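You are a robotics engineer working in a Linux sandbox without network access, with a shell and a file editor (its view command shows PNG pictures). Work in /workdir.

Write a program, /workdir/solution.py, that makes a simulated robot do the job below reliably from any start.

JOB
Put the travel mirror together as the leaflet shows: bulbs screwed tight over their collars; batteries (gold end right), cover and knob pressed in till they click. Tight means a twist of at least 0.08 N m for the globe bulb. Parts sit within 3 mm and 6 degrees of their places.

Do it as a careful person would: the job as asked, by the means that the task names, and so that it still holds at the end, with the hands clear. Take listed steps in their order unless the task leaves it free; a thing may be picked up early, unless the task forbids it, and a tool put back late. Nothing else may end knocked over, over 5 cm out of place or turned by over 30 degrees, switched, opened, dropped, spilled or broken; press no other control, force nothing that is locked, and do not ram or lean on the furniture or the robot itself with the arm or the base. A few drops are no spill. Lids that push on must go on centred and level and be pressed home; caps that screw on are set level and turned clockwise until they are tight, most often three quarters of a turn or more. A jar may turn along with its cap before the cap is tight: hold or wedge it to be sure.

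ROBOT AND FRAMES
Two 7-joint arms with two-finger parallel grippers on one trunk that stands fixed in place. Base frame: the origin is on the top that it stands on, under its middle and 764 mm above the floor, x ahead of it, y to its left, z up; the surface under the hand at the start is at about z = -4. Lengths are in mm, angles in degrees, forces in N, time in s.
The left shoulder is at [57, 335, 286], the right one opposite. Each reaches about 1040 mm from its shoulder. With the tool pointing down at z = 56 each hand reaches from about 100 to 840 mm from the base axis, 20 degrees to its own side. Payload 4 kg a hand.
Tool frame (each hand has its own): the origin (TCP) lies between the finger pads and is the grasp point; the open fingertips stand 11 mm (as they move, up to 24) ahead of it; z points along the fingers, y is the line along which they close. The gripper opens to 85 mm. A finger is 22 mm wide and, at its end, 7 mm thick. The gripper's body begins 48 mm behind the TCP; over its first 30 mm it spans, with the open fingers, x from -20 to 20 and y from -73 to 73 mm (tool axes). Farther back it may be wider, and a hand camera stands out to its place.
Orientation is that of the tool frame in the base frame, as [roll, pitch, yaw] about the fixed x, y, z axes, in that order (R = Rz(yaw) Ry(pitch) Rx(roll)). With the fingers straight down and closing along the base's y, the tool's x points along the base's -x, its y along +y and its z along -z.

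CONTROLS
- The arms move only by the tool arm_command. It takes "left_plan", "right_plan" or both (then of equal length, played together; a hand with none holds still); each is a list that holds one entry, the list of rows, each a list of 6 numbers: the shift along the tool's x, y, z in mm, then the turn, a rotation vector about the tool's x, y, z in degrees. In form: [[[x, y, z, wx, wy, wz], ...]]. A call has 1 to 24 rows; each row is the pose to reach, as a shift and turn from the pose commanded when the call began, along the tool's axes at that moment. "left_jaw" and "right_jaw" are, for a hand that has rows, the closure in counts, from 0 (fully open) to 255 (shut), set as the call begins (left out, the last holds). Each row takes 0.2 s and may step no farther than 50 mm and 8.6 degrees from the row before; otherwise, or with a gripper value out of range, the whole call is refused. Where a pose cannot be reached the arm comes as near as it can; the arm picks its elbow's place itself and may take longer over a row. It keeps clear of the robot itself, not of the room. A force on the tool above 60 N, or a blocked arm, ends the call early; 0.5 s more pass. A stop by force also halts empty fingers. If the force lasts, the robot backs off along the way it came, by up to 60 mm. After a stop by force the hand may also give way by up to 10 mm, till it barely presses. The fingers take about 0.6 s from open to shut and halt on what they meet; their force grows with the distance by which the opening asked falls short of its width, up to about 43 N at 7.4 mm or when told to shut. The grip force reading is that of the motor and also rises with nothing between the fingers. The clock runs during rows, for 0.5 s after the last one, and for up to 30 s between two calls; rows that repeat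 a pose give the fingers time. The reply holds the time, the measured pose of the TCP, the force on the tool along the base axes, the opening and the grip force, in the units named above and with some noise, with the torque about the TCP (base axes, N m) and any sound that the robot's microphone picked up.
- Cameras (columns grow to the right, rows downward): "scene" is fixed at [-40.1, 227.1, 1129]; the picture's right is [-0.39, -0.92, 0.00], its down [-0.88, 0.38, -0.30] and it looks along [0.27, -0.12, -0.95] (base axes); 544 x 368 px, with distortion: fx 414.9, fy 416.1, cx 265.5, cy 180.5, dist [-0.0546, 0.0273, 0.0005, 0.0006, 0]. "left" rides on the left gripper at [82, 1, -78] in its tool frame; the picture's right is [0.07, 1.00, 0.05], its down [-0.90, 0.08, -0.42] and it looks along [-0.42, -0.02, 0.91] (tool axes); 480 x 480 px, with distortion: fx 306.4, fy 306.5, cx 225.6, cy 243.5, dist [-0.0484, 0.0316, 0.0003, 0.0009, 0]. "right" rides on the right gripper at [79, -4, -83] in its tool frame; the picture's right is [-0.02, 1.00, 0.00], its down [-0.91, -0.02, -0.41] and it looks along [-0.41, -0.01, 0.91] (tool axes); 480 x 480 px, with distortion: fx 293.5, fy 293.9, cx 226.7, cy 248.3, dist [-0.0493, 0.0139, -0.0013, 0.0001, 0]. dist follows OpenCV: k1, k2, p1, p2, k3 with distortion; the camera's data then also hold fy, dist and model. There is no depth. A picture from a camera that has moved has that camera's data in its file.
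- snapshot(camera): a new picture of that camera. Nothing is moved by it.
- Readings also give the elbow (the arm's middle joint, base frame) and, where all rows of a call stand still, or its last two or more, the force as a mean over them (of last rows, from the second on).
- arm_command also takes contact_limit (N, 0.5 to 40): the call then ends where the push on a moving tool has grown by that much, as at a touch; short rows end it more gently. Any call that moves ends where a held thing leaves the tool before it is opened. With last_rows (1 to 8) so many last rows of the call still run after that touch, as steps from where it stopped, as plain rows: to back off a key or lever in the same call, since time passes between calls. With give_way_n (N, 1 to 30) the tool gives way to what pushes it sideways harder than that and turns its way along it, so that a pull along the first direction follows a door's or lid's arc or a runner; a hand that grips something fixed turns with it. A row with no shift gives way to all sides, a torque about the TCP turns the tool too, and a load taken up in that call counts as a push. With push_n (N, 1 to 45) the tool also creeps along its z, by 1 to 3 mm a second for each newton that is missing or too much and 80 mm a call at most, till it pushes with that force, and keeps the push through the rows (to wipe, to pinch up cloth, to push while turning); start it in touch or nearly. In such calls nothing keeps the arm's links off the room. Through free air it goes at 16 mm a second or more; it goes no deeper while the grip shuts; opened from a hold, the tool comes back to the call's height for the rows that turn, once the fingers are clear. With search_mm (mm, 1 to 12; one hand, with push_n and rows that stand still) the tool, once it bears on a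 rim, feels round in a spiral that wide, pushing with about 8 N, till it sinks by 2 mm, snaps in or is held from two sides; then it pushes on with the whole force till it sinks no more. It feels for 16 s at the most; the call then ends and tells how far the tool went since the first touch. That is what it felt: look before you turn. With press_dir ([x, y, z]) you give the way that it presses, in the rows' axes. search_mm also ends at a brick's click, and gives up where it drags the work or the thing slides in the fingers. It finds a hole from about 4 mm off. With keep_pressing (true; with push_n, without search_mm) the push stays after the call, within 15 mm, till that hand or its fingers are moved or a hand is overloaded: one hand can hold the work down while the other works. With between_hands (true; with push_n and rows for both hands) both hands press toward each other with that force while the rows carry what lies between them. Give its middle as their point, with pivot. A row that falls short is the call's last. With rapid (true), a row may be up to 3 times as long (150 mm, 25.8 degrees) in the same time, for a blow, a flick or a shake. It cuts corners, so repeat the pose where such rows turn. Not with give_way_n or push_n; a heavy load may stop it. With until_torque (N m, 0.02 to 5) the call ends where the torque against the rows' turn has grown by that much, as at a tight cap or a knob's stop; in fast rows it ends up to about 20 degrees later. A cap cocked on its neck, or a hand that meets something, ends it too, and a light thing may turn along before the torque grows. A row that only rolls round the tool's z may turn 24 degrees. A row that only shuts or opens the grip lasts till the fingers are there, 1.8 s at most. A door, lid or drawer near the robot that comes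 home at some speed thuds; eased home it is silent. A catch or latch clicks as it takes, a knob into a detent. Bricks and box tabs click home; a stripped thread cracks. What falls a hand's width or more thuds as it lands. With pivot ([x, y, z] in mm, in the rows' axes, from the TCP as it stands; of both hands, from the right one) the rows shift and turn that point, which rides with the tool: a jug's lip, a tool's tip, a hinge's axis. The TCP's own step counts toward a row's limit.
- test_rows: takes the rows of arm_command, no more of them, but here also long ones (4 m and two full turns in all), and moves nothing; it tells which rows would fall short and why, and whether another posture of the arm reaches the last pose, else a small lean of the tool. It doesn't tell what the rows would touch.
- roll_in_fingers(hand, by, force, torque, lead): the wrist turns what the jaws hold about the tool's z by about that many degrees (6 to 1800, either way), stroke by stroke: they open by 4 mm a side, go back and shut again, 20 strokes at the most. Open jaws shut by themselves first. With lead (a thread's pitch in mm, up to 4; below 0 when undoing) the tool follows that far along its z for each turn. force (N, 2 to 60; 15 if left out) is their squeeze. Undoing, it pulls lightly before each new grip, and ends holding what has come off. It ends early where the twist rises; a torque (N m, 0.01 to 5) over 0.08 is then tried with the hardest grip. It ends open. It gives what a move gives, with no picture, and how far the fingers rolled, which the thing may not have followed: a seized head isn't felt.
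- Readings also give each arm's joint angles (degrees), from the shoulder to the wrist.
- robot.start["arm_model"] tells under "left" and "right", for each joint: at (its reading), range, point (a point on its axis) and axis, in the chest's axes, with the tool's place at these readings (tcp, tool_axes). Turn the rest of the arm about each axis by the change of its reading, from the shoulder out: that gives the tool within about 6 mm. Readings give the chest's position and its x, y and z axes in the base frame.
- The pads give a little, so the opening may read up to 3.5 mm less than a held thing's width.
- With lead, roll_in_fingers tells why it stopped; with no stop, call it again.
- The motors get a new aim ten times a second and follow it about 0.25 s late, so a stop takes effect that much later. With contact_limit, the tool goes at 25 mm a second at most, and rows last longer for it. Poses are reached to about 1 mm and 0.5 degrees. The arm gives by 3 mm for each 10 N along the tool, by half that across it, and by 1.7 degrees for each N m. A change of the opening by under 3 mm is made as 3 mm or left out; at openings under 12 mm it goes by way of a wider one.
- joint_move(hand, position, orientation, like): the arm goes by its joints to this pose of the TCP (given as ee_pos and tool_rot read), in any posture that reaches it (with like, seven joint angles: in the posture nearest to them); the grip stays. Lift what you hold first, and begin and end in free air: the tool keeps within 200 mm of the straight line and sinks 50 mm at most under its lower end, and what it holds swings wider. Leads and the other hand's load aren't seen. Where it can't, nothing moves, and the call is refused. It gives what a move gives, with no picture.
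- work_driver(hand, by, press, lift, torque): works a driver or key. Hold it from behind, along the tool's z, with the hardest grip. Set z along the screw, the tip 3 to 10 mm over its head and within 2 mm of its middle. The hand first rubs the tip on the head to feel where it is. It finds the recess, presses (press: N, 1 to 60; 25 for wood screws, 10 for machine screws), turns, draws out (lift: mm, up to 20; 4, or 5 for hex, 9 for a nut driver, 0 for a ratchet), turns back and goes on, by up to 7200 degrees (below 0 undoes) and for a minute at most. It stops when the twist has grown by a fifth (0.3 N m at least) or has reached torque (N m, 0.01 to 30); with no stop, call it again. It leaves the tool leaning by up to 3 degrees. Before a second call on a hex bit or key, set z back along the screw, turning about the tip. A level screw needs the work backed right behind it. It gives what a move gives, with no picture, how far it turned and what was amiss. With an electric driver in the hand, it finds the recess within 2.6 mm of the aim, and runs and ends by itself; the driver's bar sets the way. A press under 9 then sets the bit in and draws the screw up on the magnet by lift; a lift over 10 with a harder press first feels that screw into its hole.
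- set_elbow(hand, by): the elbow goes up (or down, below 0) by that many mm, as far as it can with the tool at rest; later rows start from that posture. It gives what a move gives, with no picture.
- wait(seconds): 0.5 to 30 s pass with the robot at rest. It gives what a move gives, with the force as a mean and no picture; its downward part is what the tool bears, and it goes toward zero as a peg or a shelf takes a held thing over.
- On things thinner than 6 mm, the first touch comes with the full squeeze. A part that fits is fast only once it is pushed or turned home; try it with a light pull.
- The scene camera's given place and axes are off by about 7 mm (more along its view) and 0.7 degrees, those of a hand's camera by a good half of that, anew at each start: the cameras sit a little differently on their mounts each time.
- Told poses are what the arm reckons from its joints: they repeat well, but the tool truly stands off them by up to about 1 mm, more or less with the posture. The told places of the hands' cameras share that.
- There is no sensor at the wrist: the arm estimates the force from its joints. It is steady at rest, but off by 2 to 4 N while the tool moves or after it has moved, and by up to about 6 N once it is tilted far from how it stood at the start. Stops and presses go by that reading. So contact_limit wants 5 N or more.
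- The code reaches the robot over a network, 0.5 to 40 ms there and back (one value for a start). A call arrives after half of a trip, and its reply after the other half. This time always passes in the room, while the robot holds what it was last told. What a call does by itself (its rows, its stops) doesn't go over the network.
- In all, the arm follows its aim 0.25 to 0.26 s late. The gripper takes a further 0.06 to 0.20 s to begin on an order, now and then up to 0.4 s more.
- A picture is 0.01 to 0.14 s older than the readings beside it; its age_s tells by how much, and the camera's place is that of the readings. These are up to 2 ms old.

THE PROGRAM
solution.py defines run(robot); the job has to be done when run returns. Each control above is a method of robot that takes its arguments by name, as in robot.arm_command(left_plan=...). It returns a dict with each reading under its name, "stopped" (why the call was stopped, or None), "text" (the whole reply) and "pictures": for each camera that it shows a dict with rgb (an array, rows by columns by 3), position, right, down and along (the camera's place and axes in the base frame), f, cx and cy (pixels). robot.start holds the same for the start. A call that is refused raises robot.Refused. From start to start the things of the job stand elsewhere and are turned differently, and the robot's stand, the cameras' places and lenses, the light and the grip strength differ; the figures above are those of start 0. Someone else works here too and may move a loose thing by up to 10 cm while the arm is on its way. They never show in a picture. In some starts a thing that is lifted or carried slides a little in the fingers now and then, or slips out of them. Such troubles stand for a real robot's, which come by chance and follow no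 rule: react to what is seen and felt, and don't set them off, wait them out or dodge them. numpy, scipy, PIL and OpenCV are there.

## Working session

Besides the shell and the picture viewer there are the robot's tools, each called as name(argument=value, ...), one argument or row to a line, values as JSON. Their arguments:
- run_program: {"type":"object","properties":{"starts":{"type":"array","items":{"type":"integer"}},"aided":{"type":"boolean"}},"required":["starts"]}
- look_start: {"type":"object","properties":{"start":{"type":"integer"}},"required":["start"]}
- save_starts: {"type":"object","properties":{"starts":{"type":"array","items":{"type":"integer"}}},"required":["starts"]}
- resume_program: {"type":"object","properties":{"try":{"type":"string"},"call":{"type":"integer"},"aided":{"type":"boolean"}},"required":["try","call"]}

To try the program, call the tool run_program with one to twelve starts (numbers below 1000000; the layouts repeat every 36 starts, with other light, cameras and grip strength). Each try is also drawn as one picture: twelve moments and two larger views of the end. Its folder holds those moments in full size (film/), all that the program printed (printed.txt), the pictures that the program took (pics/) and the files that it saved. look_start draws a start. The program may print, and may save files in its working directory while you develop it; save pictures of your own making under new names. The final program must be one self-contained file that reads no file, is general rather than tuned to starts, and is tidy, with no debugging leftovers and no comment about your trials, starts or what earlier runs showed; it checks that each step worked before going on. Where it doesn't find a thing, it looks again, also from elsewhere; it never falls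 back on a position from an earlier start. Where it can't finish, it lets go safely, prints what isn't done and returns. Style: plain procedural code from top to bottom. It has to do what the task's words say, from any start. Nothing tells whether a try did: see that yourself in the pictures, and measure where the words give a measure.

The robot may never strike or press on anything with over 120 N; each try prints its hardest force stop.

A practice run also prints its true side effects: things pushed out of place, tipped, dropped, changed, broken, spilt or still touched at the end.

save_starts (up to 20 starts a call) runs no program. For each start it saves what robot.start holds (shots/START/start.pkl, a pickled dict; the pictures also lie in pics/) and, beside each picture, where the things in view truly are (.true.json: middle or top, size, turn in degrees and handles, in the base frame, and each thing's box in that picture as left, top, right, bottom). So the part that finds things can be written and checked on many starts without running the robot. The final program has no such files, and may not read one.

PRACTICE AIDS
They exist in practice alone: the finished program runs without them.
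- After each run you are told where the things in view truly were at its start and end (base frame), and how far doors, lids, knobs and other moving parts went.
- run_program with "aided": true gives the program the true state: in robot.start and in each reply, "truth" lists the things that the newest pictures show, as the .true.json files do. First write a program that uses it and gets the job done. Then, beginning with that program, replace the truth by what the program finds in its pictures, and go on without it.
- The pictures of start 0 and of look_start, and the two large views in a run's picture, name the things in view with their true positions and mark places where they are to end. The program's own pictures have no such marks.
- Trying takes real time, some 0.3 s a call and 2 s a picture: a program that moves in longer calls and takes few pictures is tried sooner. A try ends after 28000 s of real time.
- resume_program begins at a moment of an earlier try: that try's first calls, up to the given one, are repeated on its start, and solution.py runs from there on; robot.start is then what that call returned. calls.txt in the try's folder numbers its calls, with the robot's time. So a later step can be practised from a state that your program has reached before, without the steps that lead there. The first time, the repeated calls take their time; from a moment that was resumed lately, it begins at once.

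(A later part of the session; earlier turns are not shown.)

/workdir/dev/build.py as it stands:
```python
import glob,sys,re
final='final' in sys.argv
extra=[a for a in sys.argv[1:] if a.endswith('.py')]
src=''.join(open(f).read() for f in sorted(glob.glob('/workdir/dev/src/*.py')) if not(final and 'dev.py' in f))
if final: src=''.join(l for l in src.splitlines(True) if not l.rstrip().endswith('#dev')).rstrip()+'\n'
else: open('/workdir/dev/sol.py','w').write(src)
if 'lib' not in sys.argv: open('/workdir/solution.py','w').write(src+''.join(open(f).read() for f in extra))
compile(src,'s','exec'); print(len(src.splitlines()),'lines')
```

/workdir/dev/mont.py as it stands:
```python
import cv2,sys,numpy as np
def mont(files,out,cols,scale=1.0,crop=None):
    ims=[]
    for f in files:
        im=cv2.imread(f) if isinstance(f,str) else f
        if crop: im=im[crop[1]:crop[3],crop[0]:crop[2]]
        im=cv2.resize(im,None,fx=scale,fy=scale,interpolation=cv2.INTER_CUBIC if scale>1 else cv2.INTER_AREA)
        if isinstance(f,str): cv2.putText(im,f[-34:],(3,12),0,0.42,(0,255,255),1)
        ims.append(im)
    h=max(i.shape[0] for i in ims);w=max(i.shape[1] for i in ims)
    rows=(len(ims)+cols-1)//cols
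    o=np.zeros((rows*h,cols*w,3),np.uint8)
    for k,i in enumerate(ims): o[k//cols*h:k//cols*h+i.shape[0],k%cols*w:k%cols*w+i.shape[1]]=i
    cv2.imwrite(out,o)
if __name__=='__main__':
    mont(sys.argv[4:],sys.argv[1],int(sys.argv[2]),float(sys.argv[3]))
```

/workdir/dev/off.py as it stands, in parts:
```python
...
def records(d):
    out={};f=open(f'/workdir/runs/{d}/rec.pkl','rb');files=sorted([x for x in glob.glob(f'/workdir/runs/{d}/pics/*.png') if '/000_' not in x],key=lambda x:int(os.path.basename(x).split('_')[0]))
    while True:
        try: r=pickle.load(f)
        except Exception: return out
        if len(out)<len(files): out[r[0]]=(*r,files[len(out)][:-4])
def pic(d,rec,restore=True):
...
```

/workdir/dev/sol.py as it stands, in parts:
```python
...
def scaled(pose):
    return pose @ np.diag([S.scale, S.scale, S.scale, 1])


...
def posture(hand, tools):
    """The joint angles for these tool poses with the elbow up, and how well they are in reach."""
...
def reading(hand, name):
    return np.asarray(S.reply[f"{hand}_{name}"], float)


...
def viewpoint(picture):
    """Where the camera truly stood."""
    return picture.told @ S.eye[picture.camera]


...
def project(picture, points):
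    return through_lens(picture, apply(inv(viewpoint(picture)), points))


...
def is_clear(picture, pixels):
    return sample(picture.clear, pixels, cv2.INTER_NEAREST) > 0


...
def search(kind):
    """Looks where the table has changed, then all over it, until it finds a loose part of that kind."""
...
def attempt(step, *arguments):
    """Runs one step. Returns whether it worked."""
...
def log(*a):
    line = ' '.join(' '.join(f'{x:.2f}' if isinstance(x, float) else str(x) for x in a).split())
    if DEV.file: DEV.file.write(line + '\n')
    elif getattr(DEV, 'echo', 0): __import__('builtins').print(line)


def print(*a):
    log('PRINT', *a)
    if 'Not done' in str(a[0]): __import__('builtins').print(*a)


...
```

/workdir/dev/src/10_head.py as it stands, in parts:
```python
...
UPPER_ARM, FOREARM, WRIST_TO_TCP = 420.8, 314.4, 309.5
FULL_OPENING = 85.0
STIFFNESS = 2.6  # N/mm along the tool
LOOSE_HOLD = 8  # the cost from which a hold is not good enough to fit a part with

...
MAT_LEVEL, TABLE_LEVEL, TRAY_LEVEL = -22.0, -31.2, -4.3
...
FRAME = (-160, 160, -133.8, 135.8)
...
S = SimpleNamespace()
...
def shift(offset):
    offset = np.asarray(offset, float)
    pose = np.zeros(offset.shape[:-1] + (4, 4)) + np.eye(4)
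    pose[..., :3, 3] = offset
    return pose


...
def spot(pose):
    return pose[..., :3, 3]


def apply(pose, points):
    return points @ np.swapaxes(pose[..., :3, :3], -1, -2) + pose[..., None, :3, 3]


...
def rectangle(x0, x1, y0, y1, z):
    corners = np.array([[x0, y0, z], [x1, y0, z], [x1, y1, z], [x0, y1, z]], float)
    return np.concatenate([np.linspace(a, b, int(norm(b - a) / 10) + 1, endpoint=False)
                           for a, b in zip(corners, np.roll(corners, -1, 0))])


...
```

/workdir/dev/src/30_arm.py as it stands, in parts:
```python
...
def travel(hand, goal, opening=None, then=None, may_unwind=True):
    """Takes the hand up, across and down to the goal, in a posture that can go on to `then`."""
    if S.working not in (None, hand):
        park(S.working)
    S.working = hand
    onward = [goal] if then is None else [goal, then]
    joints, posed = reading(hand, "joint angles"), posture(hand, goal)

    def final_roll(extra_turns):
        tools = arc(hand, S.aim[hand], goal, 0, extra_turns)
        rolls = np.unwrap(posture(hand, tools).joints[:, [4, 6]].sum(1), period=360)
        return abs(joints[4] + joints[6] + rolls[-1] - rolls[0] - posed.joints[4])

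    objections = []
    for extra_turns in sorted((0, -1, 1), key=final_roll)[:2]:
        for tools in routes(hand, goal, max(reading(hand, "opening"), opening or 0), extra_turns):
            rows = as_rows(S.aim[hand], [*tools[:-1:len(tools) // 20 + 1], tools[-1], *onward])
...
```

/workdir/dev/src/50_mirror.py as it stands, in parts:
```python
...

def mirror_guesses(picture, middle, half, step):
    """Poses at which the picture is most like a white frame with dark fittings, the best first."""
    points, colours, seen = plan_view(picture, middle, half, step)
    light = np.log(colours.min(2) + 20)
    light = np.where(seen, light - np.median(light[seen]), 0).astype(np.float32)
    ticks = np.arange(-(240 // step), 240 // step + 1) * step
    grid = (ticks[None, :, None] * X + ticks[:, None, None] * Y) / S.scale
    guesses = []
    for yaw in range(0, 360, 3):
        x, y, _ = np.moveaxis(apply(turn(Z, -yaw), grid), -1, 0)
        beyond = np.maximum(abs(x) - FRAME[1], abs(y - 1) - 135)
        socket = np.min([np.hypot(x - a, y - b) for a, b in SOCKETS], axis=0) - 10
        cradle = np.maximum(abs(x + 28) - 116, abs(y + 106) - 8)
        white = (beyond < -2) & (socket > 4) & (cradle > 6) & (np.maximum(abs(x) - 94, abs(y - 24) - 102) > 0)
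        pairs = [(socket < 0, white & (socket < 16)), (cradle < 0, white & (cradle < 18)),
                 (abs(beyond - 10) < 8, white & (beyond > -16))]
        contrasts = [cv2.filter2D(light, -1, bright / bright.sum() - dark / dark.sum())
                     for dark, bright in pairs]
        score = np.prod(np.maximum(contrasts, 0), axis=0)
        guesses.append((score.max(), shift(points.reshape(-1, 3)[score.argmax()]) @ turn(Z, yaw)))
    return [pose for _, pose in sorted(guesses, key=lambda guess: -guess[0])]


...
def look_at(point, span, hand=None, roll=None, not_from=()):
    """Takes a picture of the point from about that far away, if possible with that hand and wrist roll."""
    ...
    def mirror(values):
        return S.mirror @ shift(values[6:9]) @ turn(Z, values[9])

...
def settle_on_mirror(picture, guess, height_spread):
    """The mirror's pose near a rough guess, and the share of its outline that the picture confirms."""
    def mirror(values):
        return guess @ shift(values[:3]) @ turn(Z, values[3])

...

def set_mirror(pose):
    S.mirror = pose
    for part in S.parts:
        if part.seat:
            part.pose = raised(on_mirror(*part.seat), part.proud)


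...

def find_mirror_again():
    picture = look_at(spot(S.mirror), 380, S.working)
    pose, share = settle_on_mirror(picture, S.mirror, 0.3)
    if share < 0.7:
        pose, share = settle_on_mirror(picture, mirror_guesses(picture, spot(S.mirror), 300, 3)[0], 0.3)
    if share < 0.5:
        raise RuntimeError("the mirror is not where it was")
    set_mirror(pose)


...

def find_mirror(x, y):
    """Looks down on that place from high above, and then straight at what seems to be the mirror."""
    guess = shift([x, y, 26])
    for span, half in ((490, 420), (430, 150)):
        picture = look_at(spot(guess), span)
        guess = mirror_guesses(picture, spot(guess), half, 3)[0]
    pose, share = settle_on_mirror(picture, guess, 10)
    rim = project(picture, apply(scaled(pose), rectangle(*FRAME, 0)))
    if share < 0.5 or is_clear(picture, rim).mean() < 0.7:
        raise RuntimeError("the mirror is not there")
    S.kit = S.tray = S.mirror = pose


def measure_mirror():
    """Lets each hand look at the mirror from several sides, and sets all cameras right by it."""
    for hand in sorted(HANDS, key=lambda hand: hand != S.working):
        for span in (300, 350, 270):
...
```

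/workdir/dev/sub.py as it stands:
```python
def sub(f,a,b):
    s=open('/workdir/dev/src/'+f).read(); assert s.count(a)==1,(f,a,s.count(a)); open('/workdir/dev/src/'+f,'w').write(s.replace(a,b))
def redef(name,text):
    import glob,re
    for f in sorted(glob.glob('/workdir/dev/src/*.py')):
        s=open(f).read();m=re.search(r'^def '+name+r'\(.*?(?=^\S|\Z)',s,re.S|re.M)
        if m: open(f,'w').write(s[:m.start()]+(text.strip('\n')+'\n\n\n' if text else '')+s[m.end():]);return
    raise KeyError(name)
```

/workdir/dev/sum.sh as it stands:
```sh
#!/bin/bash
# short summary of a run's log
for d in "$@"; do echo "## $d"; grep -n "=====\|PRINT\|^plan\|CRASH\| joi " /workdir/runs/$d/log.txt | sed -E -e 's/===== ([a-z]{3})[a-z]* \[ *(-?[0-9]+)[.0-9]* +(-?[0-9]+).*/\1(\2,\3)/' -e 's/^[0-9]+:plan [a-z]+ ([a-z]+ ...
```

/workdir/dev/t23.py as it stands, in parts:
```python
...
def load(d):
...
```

View /workdir/v/a.png

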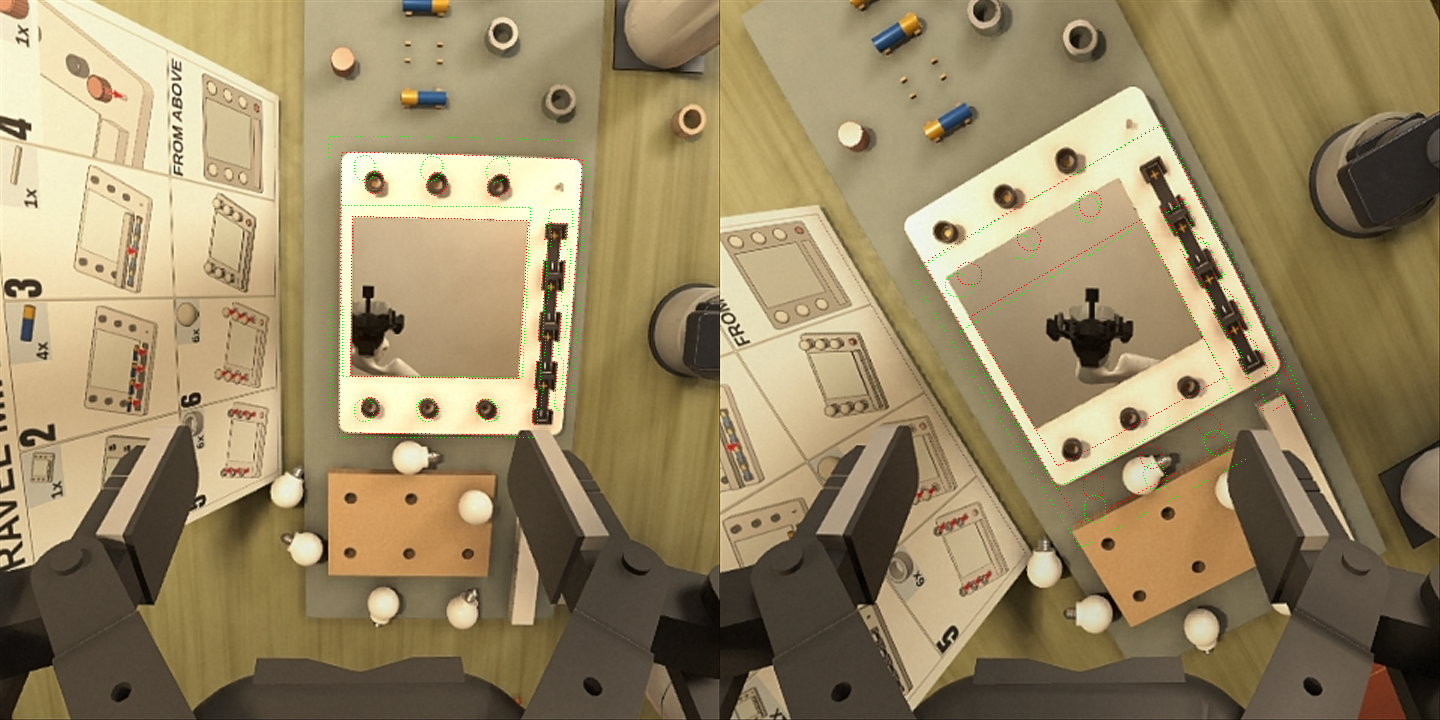

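```bash
cd /workdir/dev; export OMP_NUM_THREADS=1; cat > /tmp/e.py <<'EOF'
from sub import *
sub('50_mirror.py','''def set_mirror(''','''def match_mirror(picture, middle, half, heights):
    """The best fit of the mirror within that far of the middle, and at these heights above it."""
    guesses = [guess for height in heights for guess in mirror_guesses(picture, middle + height * Z, half)[:3]]
    fits = [settle_on_mirror(picture, guess, np.ptp(heights) / 6 + 0.3) for guess in guesses]
    return max(fits, key=lambda result: result[1])


def set_mirror(''')
sub('50_mirror.py','''def mirror_guesses(picture, middle, half, step):''','''def mirror_guesses(picture, middle, half, step=3):''')
sub('50_mirror.py','''settle_on_mirror(picture, mirror_guesses(picture, spot(S.mirror), 300, 3)[0], 0.3)''','''match_mirror(picture, spot(S.mirror), 300, [0])''')
redef('find_mirror','''
def find_mirror(x, y):
    """Looks down on that place from high above, and then straight at what seems to be the mirror."""
    middle = np.array([x, y, TABLE_HEIGHT - S.scale * TABLE_LEVEL])
    for span, half in ((490, 420), (430, 150)):
        picture = look_at(middle, span)
        pose, share = match_mirror(picture, middle, half, [-30, 0, 30])
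        sight = spot(pose - viewpoint(picture))
        size = 1 + (middle[2] - pose[2, 3]) / sight[2]  # a smaller mirror looks like a lower one
        middle = spot(viewpoint(picture)) + size * sight
    rim = project(picture, apply(scaled(pose), rectangle(*FRAME, 0)))
    if share < 0.6 or is_clear(picture, rim).mean() < 0.7:
        raise RuntimeError("the mirror is not there")
    S.scale *= size
    S.kit = S.tray = S.mirror = shift(middle - spot(pose)) @ pose
''')
sub('10_head.py','''FULL_OPENING = 85.0
''','''FULL_OPENING = 85.0
TABLE_HEIGHT = -4.0  # roughly; the cameras measure it
''')
EOF
PYTHONPATH=. python3 /tmp/e.py; cd ..; python3 dev/build.py lib; cat > dev/t68.py <<'EOF'
from off import *
for d in sys.argv[1:]:
    d=os.path.basename(d);R=records(d);ns=[n for n in R if R[n][1]!='scene'][:2]
    ps=[pic(d,R[n]) for n in ns];it=iter(ps);sol.look_at=lambda *a:next(it);t=time.time()
    L=[];sol.log=lambda *a:L.append(a[2][0])
    try: sol.find_mirror(380,-40)
    except RuntimeError as e: print(d,e);continue
    m,sc=S.mirror,S.scale
    try: st=pickle.load(open(f'/workdir/runs/{d}/st_survey.pkl','rb'));e=(spot(m-st['mirror']).round(),round((sc-st['scale'])*320))
    except Exception: e=spot(m),sc*320
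    print(d,e,round(max(L[:9]),2),round(max(L[9:]),2),sum(np.array(L[:9])>.8),sum(np.array(L[9:])>.8),round(time.time()-t))
EOF
(python3 dev/t68.py runs/026* > /tmp/a.txt 2>&1 &  python3 dev/t68.py runs/025* > /tmp/b.txt 2>&1; wait); cat /tmp/a.txt /tmp/b.txt; dev/sum.sh 026_start220 026_start223
```

```text
2052 lines
026_start216 (array([ 2., -1.,  0.]), -4) 0.98 0.97 7 4 9
026_start217 (array([286.94, -32.  ,  25.95]), np.float64(286.0944837824438)) 0.98 0.99 5 4 9
026_start218 (array([ 1., -3., -3.]), 1) 0.99 0.98 8 5 9
026_start219 (array([ 1.,  1., -2.]), 1) 0.99 0.99 9 6 9
026_start220 (array([-1., -4.,  2.]), 0) 0.99 0.99 9 5 9
026_start221 (array([-5., -3., -5.]), 1) 0.99 0.98 9 7 10
026_start222 (array([ 7., -5.,  7.]), -5) 0.97 0.98 7 4 9
026_start223 (array([6., 5., 1.]), -3) 0.97 0.98 6 3 10
026_start224 (array([ 6., -3., -1.]), 4) 0.98 0.99 9 6 9
026_start225 (array([-0., -2., -1.]), 6) 0.91 0.97 8 5 9
026_start226 (array([-4.,  2.,  3.]), 0) 0.99 0.98 6 3 9
026_start231 (array([2., 1., 4.]), 1) 0.99 0.99 9 5 9
025_start21 (array([-2., -2.,  0.]), -1) 0.97 0.98 9 4 9
025_start22 (array([-1., -1., -2.]), 7) 0.98 0.98 8 5 9
025_start24 (array([ 8., -1.,  2.]), 6) 0.99 0.98 9 8 9
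025_start26 (array([ 2., -1., -3.]), 1) 0.99 0.99 9 6 9
025_start27 (array([ 3., -7., -2.]), 0) 0.98 0.98 9 6 9
025_start29 (array([ 1., -3.,  1.]), 0) 0.98 0.98 5 5 9
025_start30 (array([-3.,  3., -2.]), 1) 0.98 0.98 7 3 9
025_start32 (array([-4., -2., -1.]), 0) 0.98 0.98 8 7 9
025_start34 (array([-3.,  2.,  5.]), -2) 0.99 0.98 6 5 9
025_start35 (array([-2., -3.,  3.]), 1) 0.98 0.98 9 7 9
025_start38 (array([-3., -5., -4.]), 4) 0.98 0.99 9 5 9
025_start51 (array([ 1., -3.,  3.]), 1) 0.99 0.98 9 6 9
## 026_start220
83:bat(388,-403) spot-rc17l7 109:bat(383,-229) seat-rc6l0 129:<<it found no way there; nothing moved>> 139:bat(381,-179) seat-rc10l0 161:<<it found no way there; nothing moved>> 171:bat(457,-349) seat-rc10l0 192:<<it found no way there; nothing moved>> 202:bat(365,-307) seat-rc6l0 222:<<it found no way there; nothing moved>> 232:bat(427,-252) seat-rc6l0 255:<<it found no way there; nothing moved>> 265:bat(459,-341) seat-rc7l0 289:<<it found no way there; nothing moved>> 299:bat(373,-349) seat-rc6l0 322:<<it found no way there; nothing moved>> 332:bat(360,-203) J seat-rc7l0 374:bat(414,-368) seat-rc6l0 408:bat(486,-342) seat-rc4l0 438:bat(427,-247) seat-rc4l0 476:cov(214,342) seat-rc12l6 516:kno(472,-213) seat-rc3l0 555:col(282,-409) seat-rc9l12 586:col(69,-87) seat-rc8l6 620:col(300,-250) seat-rc5l6 646:col(234,-320) seat-rc9l12 672:col(232,-253) seat-rc9l12 701:col(161,-246) seat-lc8l12 720:<<the collar is no longer where it was>> 721:col(161,-247) seat-lc9l12 754:bul(496,204) spot-lc14l0 779:bul(293,283) seat-lc4l0 839:bul(291,358) seat-lc5l6 902:bul(381,417) spot-lc18l12 932:bul(368,-256) tray-lc6l15 958:bul(444,289) seat-lc1l0 1016:bul(456,-193) tray-rc4l42 1046:bul(442,288) seat-rc4l6 1105:bul(435,446) tray-lc9l30 1137:bul(366,362) seat-lc1l0 1196:bul(309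,431) tray-lc12l42 1224:bul(443,288) seat-lc1l0 
## 026_start223
J 107:bat(446,-340) spot-rc19l12 127:bat(469,-243) seat-rc5l0 156:bat(371,-259) seat-lc5l0 189:bat(369,-162) seat-lc6l0 227:bat(367,-119) seat-lc12l12 263:cov(212,391) seat-lc13l20 299:kno(457,-149) seat-lc4l0 339:col(255,-301) seat-lc7l3 354:<<the collar is no longer where it was>> 355:col(223,-248) seat-lc5l0 384:col(82,-238) seat-lc9l12 396:<<the left arm cannot get there>> 397:col(221,-118) seat-lc4l0 423:col(75,-164) seat-lc7l6 452:col(127,-50) seat-lc5l0 478:col(254,-298) seat-lc4l0 512:col(81,-236) seat-lc11l19 528:<<the left arm cannot get there>> 529:col(80,-236) seat-lc15l20 563:bul(305,273) spot-lc23l0 590:bul(397,280) spot-lc17l0 609:<<the bulb is held fast>> 620:bul(469,236) tray-rc9l42 650:bul(361,408) seat-lc1l0 713:bul(285,468) tray-lc6l52 738:bul(431,410) seat-lc1l0 802:bul(486,358) spot-lc16l0 826:bul(323,-130) 835:<<the bulb is not where it was seen>> 836:bul(299,-122) tray-lc8l15 861:bul(289,334) seat-lc6l6 918:bul(406,499) spot-lc11l0 944:bul(324,-130) tray-lc6l15 972:bul(360,408) seat-lc1l0 1029:bul(439,-157) tray-lc14l12 1058:bul(432,409) seat-lc1l0 1115:bul(456,-107) tray-rc5l52 1145:bul(361,337) seat-lc5l0 
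```

```bash
cd /workdir; sed -n '109,139p;322,350p' runs/026_start220/log.txt | grep -v '^parts' | cut -c1-330
```

```text
===== battery [ 383.32 -229.42 9.11] -> [-114.7 -106. 7. ]
#107 t178 arm r plan=9,jaw=0 p [363.2, -235.5, 144.5] F [ 1 0 -1] Tz -0.06 op 85.3/0 j [154 -23 131 122 21 47 -36]
#108 snapshot right
measured battery [ 384.12 -229.47 9.52] 0.00 [0.99]
plan battery seat right cost 6.42 lean 0.00 w 13.92 [220.82 152.05 31.4 ]
#110 t180 arm r plan=6,jaw=147 p [384.2, -229.6, 74.8] F [2 0 1] Tz -0.14 op 36.4/0 j [163 -33 139 126 39 34 -52]
#111 snapshot right
last look [-0.25 -0. 0. ] 0.05 [0.97 0.88]
#112 t183 arm r plan=2,cont=9,jaw=183 p [383.7, -230.0, 29.2] F [1 1 1] Tz 0.05 op 23.7/0 j [165 -41 140 128 55 30 -67]
#113 t184 arm r plan=2,jaw=255 p [383.7, -230.1, 29.3] F [1 0 1] Tz 0.04 op 14.0/46 j [165 -41 140 128 55 30 -67]
#114 t186 arm r plan=1,cont=12 p [383.7, -229.9, 50.0] F [ 2 -1 -1] Tz -0.15 op 14.0/46 j [162 -39 136 127 51 34 -64]
#115 test right hand would fall short: row 7, 8, 9, 10, 11, 12, 13, 14, 15 (row 7: joint 1 at its end (1 is at the shoulder); short by 13.0 mm and 3.0 degrees; another posture of the arm reaches the last pose)
#116 test right hand would fall short: row 7, 8, 9, 10, 11, 12, 13, 14, 15, 16, 17 (row 7: joint 1 at its end (1 is at the shoulder); short by 36.0 mm and 6.0 degrees; another posture of the arm reaches the last pose)
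#117 test right hand would fall short: row 11, 12, 13, 14, 15, 16, 17, 18, 19 (row 11: joint 1 at its end (1 is at the shoulder); short by 21.0 mm and 5.0 degrees; another posture of the arm reaches the last pose)
#118 test right hand would fall short: row 8, 9, 10, 11, 12, 13, 14, 15, 16, 17, 18, 19, 20 (row 8: joint 1, 7 at its end (1 is at the shoulder); short by 20.0 mm and 12.0 degrees; another posture of the arm reaches the last pose)
#119 test right hand would fall short: row 8, 9, 10, 11, 12, 13, 14, 15, 16, 17, 18, 19, 20 (row 8: joint 1, 7 at its end (1 is at the shoulder); short by 10.0 mm and 8.0 degrees; another posture of the arm reaches the last pose)
#120 test right hand would fall short: row 7, 8, 9, 10, 11, 12, 13, 14, 15, 16, 17, 18, 19, 20 (row 7: joint 1, 7 at its end (1 is at the shoulder); short by 3.0 mm and 1.0 degrees; another posture of the arm reaches the last pose)
#121 t188 arm r plan=6 p [383.4, -230.1, 300.4] F [ 1 0 -2] Tz -0.04 op 14.0/45 j [128 -15 98 104 16 74 -32]
#122 joint_move REFUSED it found no way there; nothing moved
PRINT Trouble: it found no way there; nothing moved
#123 t189 arm r plan=1,cont=8 p [383.3, -230.0, 325.3] F [ 0 1 -1] Tz -0.14 op 14.0/46 j [126 -14 97 100 14 78 -30]
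#125 t192 arm r plan=10 p [427.8, -254.7, 84.3] F [2 0 0] Tz -0.09 op 14.0/46 j [152 -39 127 119 46 44 -51]
#126 snapshot right
in hand [ 0.19 0. 19.78] moved [-0.19 0.03 0.12] [0. 0.31 0. ] 1.08 1
#127 t193 arm r plan=3 p [427.7, -254.5, 55.4] F [1 0 0] Tz -0.04 op 14.0/46 j [156 -42 133 121 50 40 -54]
#128 t195 arm r plan=1,cont=7 p [428.2, -254.8, 29.6] F [1 0 4] Tz 0.08 op 14.0/46 j [158 -44 137 121 54 36 -57]
over place [ 0.15 -0.57 0.23]
#129 t196 arm r plan=2,jaw=186 p [428.0, -254.7, 29.5] F [1 0 0] Tz 0.08 op 23.7/0 j [158 -44 137 121 54 36 -57]
#130 t198 arm r plan=3 p [427.8, -254.6, 78.1] F [ 2 2 -1] Tz -0.04 op 23.7/0 j [153 -40 128 120 47 43 -51]
===== battery [ 381.58 -179.87 9.42] -> [-114.7 -106. 7. ]
PRINT Trouble: it found no way there; nothing moved
#286 t351 arm r plan=1,cont=8 p [374.8, -350.6, 325.6] F [ 1 0 -1] Tz -0.13 op 14.0/46 j [111 0 118 103 0 77 36]
#288 t354 arm r plan=10 p [400.3, -345.1, 86.6] F [2 0 0] Tz -0.09 op 14.0/46 j [141 -32 136 125 37 37 -2]
#289 snapshot right
in hand [ 0.45 0. 21.68] moved [-0.52 0.04 -0.29] [ 0. 0.31 -0. ] 1.10 1
#290 t355 arm r plan=3 p [400.6, -344.5, 56.8] F [2 0 0] Tz 0.03 op 14.0/46 j [146 -35 142 126 41 32 -5]
#291 t357 arm r plan=1,cont=7 p [400.1, -344.7, 35.3] F [1 1 0] Tz -0.19 op 14.0/46 j [149 -38 146 127 45 28 -8] stopped in row 1 (right hand): the force on the tool changed by as much as was asked; the commanded pose now lies on the row's line, as far along as t
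over place [-1.08 -0. 4.5 ]
#292 t359 arm r plan=2,jaw=186 p [400.9, -345.1, 35.7] F [ 1 1 -1] Tz -0.19 op 22.9/0 j [149 -38 146 127 45 28 -8]
#293 t360 arm r plan=3 p [400.8, -344.6, 85.3] F [ 2 1 -1] Tz -0.19 op 22.9/0 j [141 -32 136 125 37 37 -2]
===== battery [ 360.62 -203.05 10.19] -> [-114.7 -106. 7. ]
#295 t363 arm r plan=12,jaw=0 p [366.2, -263.1, 132.2] F [1 1 0] Tz -0.02 op 85.3/0 j [123 -39 104 128 36 43 48]
#296 t366 set r by=62.1 p [366.2, -263.0, 132.0] F [ 0 0 -1] Tz -0.29 op 85.3/0 j [138 -23 133 128 4 36 84]
#297 snapshot right
#298 test right hand would fall short: row 13, 14, 15 (row 13: joint 1 at its end (1 is at the shoulder); short by 8.0 mm and 6.0 degrees; another posture of the arm reaches the last pose)
#299 test right hand would fall short: row 13, 14, 15 (row 13: joint 1 at its end (1 is at the shoulder); short by 6.0 mm and 5.0 degrees; another posture of the arm reaches the last pose)
#300 test right hand would fall short: row 12, 13, 14, 15 (row 12: joint 1 at its end (1 is at the shoulder); short by 5.0 mm and 2.0 degrees; another posture of the arm reaches the last pose)
#301 test right hand would fall short: row 14, 15, 16, 17, 18, 19, 20 (row 14: joint 1, 7 at its end (1 is at the shoulder); short by 7.0 mm and 14.0 degrees; another posture of the arm reaches the last pose)
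#302 test right hand would fall short: row 14, 15, 16, 17, 18, 19, 20 (row 14: joint 1, 7 at its end (1 is at the shoulder); short by 7.0 mm and 14.0 degrees; another posture of the arm reaches the last pose)
#303 test right hand would fall short: row 14, 15, 16, 17, 18, 19, 20 (row 14: joint 1, 7 at its end (1 is at the shoulder); short by 11.0 mm and 15.0 degrees; another posture of the arm reaches the last pose)
#304 t368 arm r plan=4 p [365.8, -262.5, 299.6] F [ 1 1 -1] Tz -0.16 op 85.3/0 j [119 -1 124 110 -14 72 99]
#305 t374 joi r posi=[489.9, -237.1, 345.0],like=[12.2, 17.6, 0.0, 78.3, -0.0, 84.1, -0.0],orie=[180.0, 0.0, 12.2] p [489.9, -238.0, 344.4] F [ 1 1 -1] Tz 0.03 op 85.3/0 j [12 18 0 78 0 84 0]
#307 t380 arm r plan=24,jaw=0 p [368.3, -145.3, 133.6] F [2 1 1] Tz -0.33 op 85.3/0 j [ 29 34 -31 110 42 66 94]
#308 snapshot right
free fit -0.36 2.87 [0.94 0.97] flat [0.94 0.96]
measured battery [ 360.39 -202.94 9.52] 0.00 [0.94 0.96]
plan battery seat right cost 7.17 lean 0.00 w 13.92 [220.82 152.05 31.4 ]
#310 t383 arm r plan=11,jaw=147 p [360.0, -203.1, 74.3] F [ 2 1 -1] Tz -0.14 op 36.4/0 j [ 4 29 -25 126 25 30 85]
```

```bash
cd /workdir; sed -n '83,108p' runs/026_start220/log.txt | grep ' arm \| set ' | cut -c1-150; python3 - <<'EOF'
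import re,glob,numpy as np
for f in sorted(glob.glob('runs/0[12][0-9]*/log.txt')):
    if f<'runs/017':continue
    out=[];prev=None;cnt=0;big=0
    for l in open(f):
        m=re.search(r'^#(\d+) t\d+ (\w+) (.) .* op ([\d.]+)/(\d+) j \[([-\d ]+)\]',l)
        if 'joint_move REFUSED' in l: out.append(f'REF{prev}')
        if m:
            j=np.array(m[6].split(),int)
            if m[2]=='joi': out.append(f'OK{prev}')
            prev=f"{'H' if int(m[5])>20 else ''}{j.tolist()}".replace(' ','')
            cnt+=abs(j[2])>90;big=max(big,abs(j[2]))
    if out or cnt: print(f[5:-8],cnt,big,*out[:3])
EOF
```

```text
#84 t140 arm l plan=24 p [136.9, 763.7, 345.2] F [0 1 0] Tz -0.09 op 85.3/0 j [-43 23 57 80 -20 88 19]
#85 t141 arm l plan=1 p [136.7, 763.6, 345.2] F [0 1 0] Tz -0.15 op 85.3/0 j [-43 23 57 80 -19 88 19]
#87 t146 arm r plan=24,jaw=0 p [383.4, -341.5, 122.9] F [ 2 0 -1] Tz -0.20 op 85.3/0 j [ 152 -27 133 126 46 50 -142]
#90 t151 arm r plan=15,jaw=0 p [384.3, -354.7, 127.3] F [ 1 1 -2] Tz -0.30 op 85.3/0 j [150 -45 116 116 54 79 -60]
#93 t158 arm r plan=19,jaw=147 p [388.4, -399.6, 73.3] F [0 0 0] Tz -0.22 op 36.4/0 j [122 -69 88 132 79 83 47]
#94 t160 set r by=217.4 p [388.6, -399.8, 73.7] F [2 0 0] Tz -0.20 op 36.4/0 j [143 -30 144 132 53 29 78]
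#96 t163 arm r plan=2,cont=9,jaw=183 p [388.1, -400.1, 27.8] F [1 0 0] Tz -0.05 op 24.4/0 j [152 -35 157 133 68 21 65]
#97 t164 arm r plan=2,jaw=255 p [388.1, -399.9, 28.6] F [1 0 0] Tz -0.07 op 14.0/46 j [152 -35 156 133 67 21 65]
#98 t166 arm r plan=1,cont=12 p [388.4, -400.2, 49.0] F [ 0 1 -2] Tz -0.22 op 14.0/46 j [146 -33 148 133 62 26 69]
#100 t169 arm r plan=15 p [377.4, -310.6, 86.9] F [ 2 2 -1] Tz -0.17 op 14.0/46 j [160 -41 139 112 35 62 -10]
#102 t170 arm r plan=3 p [377.4, -310.8, 57.8] F [ 3 1 -1] Tz -0.15 op 14.0/46 j [159 -45 138 113 40 60 -15]
#103 t172 arm r plan=1,cont=7 p [377.6, -310.4, 35.9] F [2 1 0] Tz 0.01 op 14.0/46 j [160 -48 139 114 43 57 -17] stopped in row 1 (right hand): the fo
#104 t173 arm r plan=2,jaw=186 p [377.6, -310.4, 35.8] F [ 2 1 -1] Tz 0.02 op 23.7/0 j [160 -48 139 114 43 57 -17]
#105 t174 arm r plan=3 p [377.0, -311.5, 86.0] F [ 2 1 -1] Tz -0.07 op 23.7/0 j [157 -42 135 113 37 63 -13]
017_start36 0 78 OK[60,61,-26,14,-15,116,-82]
017_start37 15 145 OK[138,4,119,110,26,84,66] OK[83,16,-4,84,-9,64,-25] OK[88,28,1,65,-10,79,-131]
017_start41 6 152
017_start42 3 92
017_start45 7 145 OK[-149,-5,-126,99,-8,64,21]
017_start46 13 148 OK[-80,2,-136,104,-17,77,103] REF[-53,13,36,87,-8,82,9]
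017_start54 7 146
017_start59 9 148 OK[-158,-24,-124,83,-37,96,122] OK[13,16,-84,101,18,56,-12] OK[73,15,8,86,-22,75,-36]
017_start61 12 117 OK[58,19,-31,86,9,55,60] OK[42,25,-58,86,27,58,46] OK[37,31,-72,85,38,62,38]
017_start64 5 120
017_start67 10 148 OK[-175,-32,-97,84,-42,102,129] OK[-36,17,60,88,-15,84,17]
017_start69 97 159 OK[-134,-20,-115,89,-33,79,87] OK[-91,13,-13,86,3,81,-3]
018_start7 8 144 OK[-131,-7,-115,108,-29,66,86]
018_start8 3 114
020_start7 2 102
021_start11 2 95
021_start12 9 142 OK[71,-20,142,79,12,85,-9]
021_start13 4 100
021_start14 1 91
021_start17 3 108
021_start19 1 91
021_start8 1 91
025_start26 2 96
025_start27 4 101
025_start29 3 107 OKH[3,16,58,96,-14,76,28]
025_start30 2 103
025_start32 3 97
025_start34 12 148 OK[159,-15,106,102,14,77,92]
025_start35 2 97
025_start38 6 139 OK[161,-21,126,85,-2,82,88]
025_start51 9 140 OK[145,-25,105,87,8,87,81]
026_start216 2 98
026_start220 112 157 REFH[128,-15,98,104,16,74,-32] REFH[141,-22,97,102,22,77,133] REFH[133,-18,124,95,15,75,141]
026_start221 3 102
026_start222 13 114
026_start223 0 82 OK[-129,-48,-71,96,-45,100,-124]
026_start224 2 100
026_start225 2 94
026_start226 4 113
```

```bash
cd /workdir; sed -n '384,396p;512,545p;590,619p' runs/026_start223/log.txt | grep -v '^parts' | cut -c1-250
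```

```text
===== collar [ 82.76 -238.16 3.08] -> [126. 31. 8.]
#301 t440 arm l plan=13,jaw=0 p [82.3, -181.8, 116.4] F [0 0 0] Tz -0.22 op 85.2/0 j [ 76 30 -8 112 -13 18 -72]
#302 snapshot left
measured collar [ 81.9 -235.42 3.06] 0.00 [0.81]
plan collar seat left cost 9.82 lean 12.00 w 32.64 [353.43 -20.01 32.81]
#303 test left hand would fall short: row 8, 9 (row 8: the arm would meet the other arm; short by 150.0 mm and 0.0 degrees; another posture of the arm reaches the last pose)
#304 test left hand would fall short: row 11, 12 (row 11: the arm would meet the other arm; short by 150.0 mm and 0.0 degrees; another posture of the arm reaches the last pose)
#305 test left hand would fall short: row 4, 5, 6, 7, 8, 11, 12 (row 4: the arm would meet the other arm; short by 6.0 mm and 1.0 degrees; another posture of the arm reaches the last pose)
#306 test left hand would fall short: row 14, 15, 16, 17 (row 14: joint 6, 7 at its end (1 is at the shoulder); short by 2.0 mm and 10.0 degrees; another posture of the arm reaches the last pose)
#307 test left hand would fall short: row 14, 15, 16, 17 (row 14: joint 6, 7 at its end (1 is at the shoulder); short by 7.0 mm and 6.0 degrees; another posture of the arm reaches the last pose)
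#308 test left hand would fall short: row 7, 8, 9, 10, 11, 12, 13, 14, 15, 16, 17 (row 7: the arm would meet the other arm; short by 1.0 mm and 3.0 degrees; another posture of the arm reaches the last pose)
PRINT Trouble: the left arm cannot get there
===== collar [ 81.2 -236.12 2.46] -> [-126. -37. 8.]
#387 t561 arm l plan=20,jaw=0 p [82.2, -180.6, 118.2] F [0 0 0] Tz -0.19 op 85.2/0 j [ 83 30 1 112 -28 20 -58]
#388 t562 arm l plan=1 p [81.4, -179.4, 115.7] F [ 0 -1 0] Tz -0.13 op 85.2/0 j [ 82 30 0 113 -29 19 -58]
#389 snapshot left
#391 t568 arm l plan=23,jaw=0 p [102.2, -190.9, 118.7] F [ 0 0 -1] Tz -0.45 op 85.2/0 j [ 62 33 -29 112 37 18 38]
#392 snapshot left
free fit -2.13 0.99 [0.8 0.89] flat [0.38 0.88]
measured collar [ 80.74 -236.43 1.21] 0.99 [0.8 0.89]
plan collar seat left cost 11.75 lean 19.38 w 32.64 [283.09 220.05 32.83]
#393 test left hand would fall short: row 12, 13, 14 (row 12: the arm would meet the robot's body; short by 12.0 mm and 6.0 degrees; no clear posture reaches the last pose from here; it does with the tool turned by [-14.0, -4.0, 5.0] degrees about th
#394 test left hand would fall short: row 17, 18, 19 (row 17: the arm would meet the robot's body; short by 17.0 mm and 12.0 degrees; no clear posture reaches the last pose from here; it does with the tool turned by [-14.0, -4.0, 5.0] degrees about t
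#395 test left hand would fall short: row 17, 18, 19 (row 17: the arm would meet the robot's body; short by 4.0 mm and 0.0 degrees; no clear posture reaches the last pose from here; it does with the tool turned by [-14.0, -4.0, 5.0] degrees about the
#396 test left hand would fall short: row 12, 13, 14, 15 (row 12: joint 7 at its end (1 is at the shoulder); short by 26.0 mm and 15.0 degrees; no clear posture reaches the last pose from here; it does with the tool turned by [-14.0, -4.0, 5.0] degre
#397 test left hand would fall short: row 11, 12, 13, 14, 15, 16, 17, 18, 19, 20 (row 11: joint 7 at its end (1 is at the shoulder); short by 1.0 mm and 5.0 degrees; no clear posture reaches the last pose from here; it does with the tool turned by [-
#398 test left hand would fall short: row 12, 13, 14, 15, 16, 17, 18, 19, 20 (row 12: joint 7 at its end (1 is at the shoulder); short by 5.0 mm and 9.0 degrees; no clear posture reaches the last pose from here; it does with the tool turned by [-14.0
PRINT Trouble: the left arm cannot get there
===== collar [ 80.74 -236.43 3.06] -> [-126. -37. 8.]
#400 t574 arm l plan=23,jaw=0 p [80.5, -179.7, 116.0] F [ 0 -1 0] Tz -0.26 op 85.2/0 j [ 83 30 1 112 -28 20 -58]
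#401 snapshot left
#403 t580 arm l plan=21,jaw=0 p [120.6, -125.2, 136.8] F [-1 0 0] Tz -0.30 op 85.2/0 j [ 48 30 -15 134 -112 31 -92]
#404 snapshot left
free fit -2.41 1.99 [0.84 0.81] flat [0.82 0.42]
measured collar [ 80.74 -236.47 1.2 ] 1.99 [0.84 0.81]
plan collar seat left cost 15.00 lean 20.88 w 32.64 [283.09 220.05 32.83]
#406 t585 arm l plan=19,jaw=91 p [82.2, -228.3, 68.2] F [-1 -1 0] Tz -0.28 op 55.2/0 j [ 81 40 -5 104 -10 16 -150]
#407 snapshot left
last look [ 0.72 1.48 -0. ] 0.00 [0.66 0.5 0.78]
#408 t588 arm l plan=2,cont=9,jaw=127 p [82.4, -227.2, 23.9] F [ 0 -1 0] Tz -0.17 op 42.5/0 j [ 80 45 -6 106 -11 10 -148]
#409 t589 arm l plan=2,jaw=255 p [82.4, -227.2, 23.9] F [ 0 -1 0] Tz -0.11 op 32.8/43 j [ 80 45 -6 106 -11 10 -148]
#410 t590 arm l plan=1,cont=12 p [83.0, -227.1, 43.7] F [-1 1 -1] Tz -0.17 op 32.8/42 j [ 80 42 -6 105 -11 13 -148]
#412 t596 arm l plan=24 p [284.2, 213.2, 107.2] F [0 1 0] Tz -0.34 op 32.8/42 j [ 15 30 -35 124 31 55 3]
#413 t597 arm l plan=1 p [284.3, 213.0, 107.4] F [0 1 1] Tz -0.32 op 32.8/42 j [ 15 29 -35 124 31 55 3]
===== bulb [397.45 280.66 23.42] -> [-126. 31. 37.2]
#444 t654 arm l plan=19,jaw=0 p [378.5, 327.6, 140.1] F [ 1 0 -2] Tz -0.40 op 85.2/0 j [-62 23 -58 132 10 26 61]
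#445 snapshot left
direction 90.00 84.00 0.99
direction 66.00 67.09 0.98
direction 90.00 127.79 0.99
tray [ 0.61 0.35 -0. -0. -0.09] [1.]
#447 t658 arm l plan=9,jaw=0 p [405.9, 256.0, 148.8] F [-1 1 0] Tz -0.45 op 85.2/0 j [ -3 27 -40 115 39 58 33]
#448 snapshot left
direction 66.00 61.10 0.99
measured bulb [398.08 279.94 23.15] 66.00 [0.93 0.88]
plan bulb spot left cost 17.74 lean 0.00 w 42.90 [ 323.86 -130.34 23.51]
#450 t665 arm l plan=7,jaw=60 p [396.2, 280.0, 88.1] F [ 0 -1 0] Tz -0.33 op 65.2/0 j [-23 32 -43 123 36 38 51]
#451 snapshot left
last look [-0.06 -0.07 -0.39] -0.00 [0.94 0.88 0.95]
#452 t667 arm l plan=2,cont=9,jaw=96 p [395.9, 280.1, 42.8] F [ 0 -1 0] Tz -0.24 op 53.2/0 j [-17 38 -35 125 44 30 44]
#453 t669 arm l plan=2,jaw=255 p [395.6, 280.1, 44.4] F [0 0 4] Tz -0.24 op 40.0/40 j [-17 37 -35 125 44 30 44]
#454 t670 arm l plan=1,cont=12 p [396.5, 279.0, 48.7] F [ 0 -2 6] Tz -0.15 op 37.2/42 j [-18 37 -36 125 43 31 45] stopped in row 1 (left hand): the force on the tool changed by as much as was asked; the commanded pose now lies on the row's line, as f
PRINT Trouble: the bulb is held fast
#455 t671 arm l plan=1,cont=8 p [396.3, 279.9, 73.0] F [ 1 1 -1] Tz -0.33 op 36.8/40 j [-21 34 -40 124 39 35 49]
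#457 t675 arm l plan=14 p [465.7, -98.5, 98.1] F [0 0 0] Tz -0.30 op 36.8/39 j [ 29 54 -37 70 33 65 28]
#458 t676 arm l plan=1 p [464.9, -99.0, 100.5] F [0 0 0] Tz -0.29 op 36.8/40 j [ 29 54 -37 70 33 66 27]
#459 snapshot left
in hand [-0.02 -2.25 21.38] moved [0.45 1.72 4.07] [-0. 0. -0.] 0.55 9
#460 t677 arm l plan=3 p [465.2, -98.3, 71.6] F [0 0 0] Tz -0.40 op 36.8/39 j [ 30 56 -36 72 34 62 27]
#461 t678 arm l plan=1,cont=7 p [465.3, -98.5, 50.2] F [ 0 -1 0] Tz -0.24 op 36.5/39 j [ 30 58 -35 72 34 60 26] stopped in row 1 (left hand): the force on the tool changed by as much as was asked; the commanded pose now lies on the row's line, as far
over place [0.21 0.81 5.05]
#462 t680 arm l plan=2,jaw=118 p [465.3, -98.5, 50.2] F [ 0 -1 0] Tz -0.25 op 46.0/0 j [ 30 58 -35 72 34 60 26]
#463 t681 arm l plan=3 p [465.7, -98.9, 101.1] F [-1 0 0] Tz -0.22 op 46.0/0 j [ 30 54 -36 70 32 66 28]
```

```bash
cd /workdir; export OMP_NUM_THREADS=1; cat > dev/t69.py <<'EOF'
from off import *
for d in sorted(glob.glob('runs/02[156]*')):
    d=os.path.basename(d);out=[]
    for n,cam,st,_,_ in records(d).values():
        if cam=='scene':continue
        vars(S).update(st);j=reading(cam,'joint angles');dj=abs(j[0]-posture(cam,S.aim[cam]).joints[0])
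        if dj>75: out.append(f"{n}:{dj:.0f}({j[1]:.0f},{j[2]:.0f})")
    if out: print(d,*out[:9])
EOF
python3 dev/t69.py
```

```text
021_start12 11:123(-24,96)
025_start34 11:121(-22,96) 35:131(-24,118) 40:129(-19,118)
025_start38 11:124(-28,93) 15:139(-21,125)
025_start51 15:133(-19,115) 18:127(-25,105)
026_start220 44:131(-30,102) 47:141(-29,117) 50:133(-41,102) 53:116(-33,92) 56:122(-28,103) 59:131(-19,120) 88:141(-27,133) 91:136(-45,116) 95:149(-30,144)
```

```bash
cd /workdir/dev; cat > /tmp/e.py <<'EOF'
from sub import *
sub('30_arm.py','''    S.working = hand
    onward =''','''    S.working = hand
    shoulder_flipped = abs(reading(hand, "joint angles")[0] - posture(hand, S.aim[hand]).joints[0]) > 100
    if shoulder_flipped and not S.held:
        attempt(unwind, hand)
    onward =''')
EOF
PYTHONPATH=. python3 /tmp/e.py; cd ..; python3 dev/build.py
```

```text
2055 lines
```

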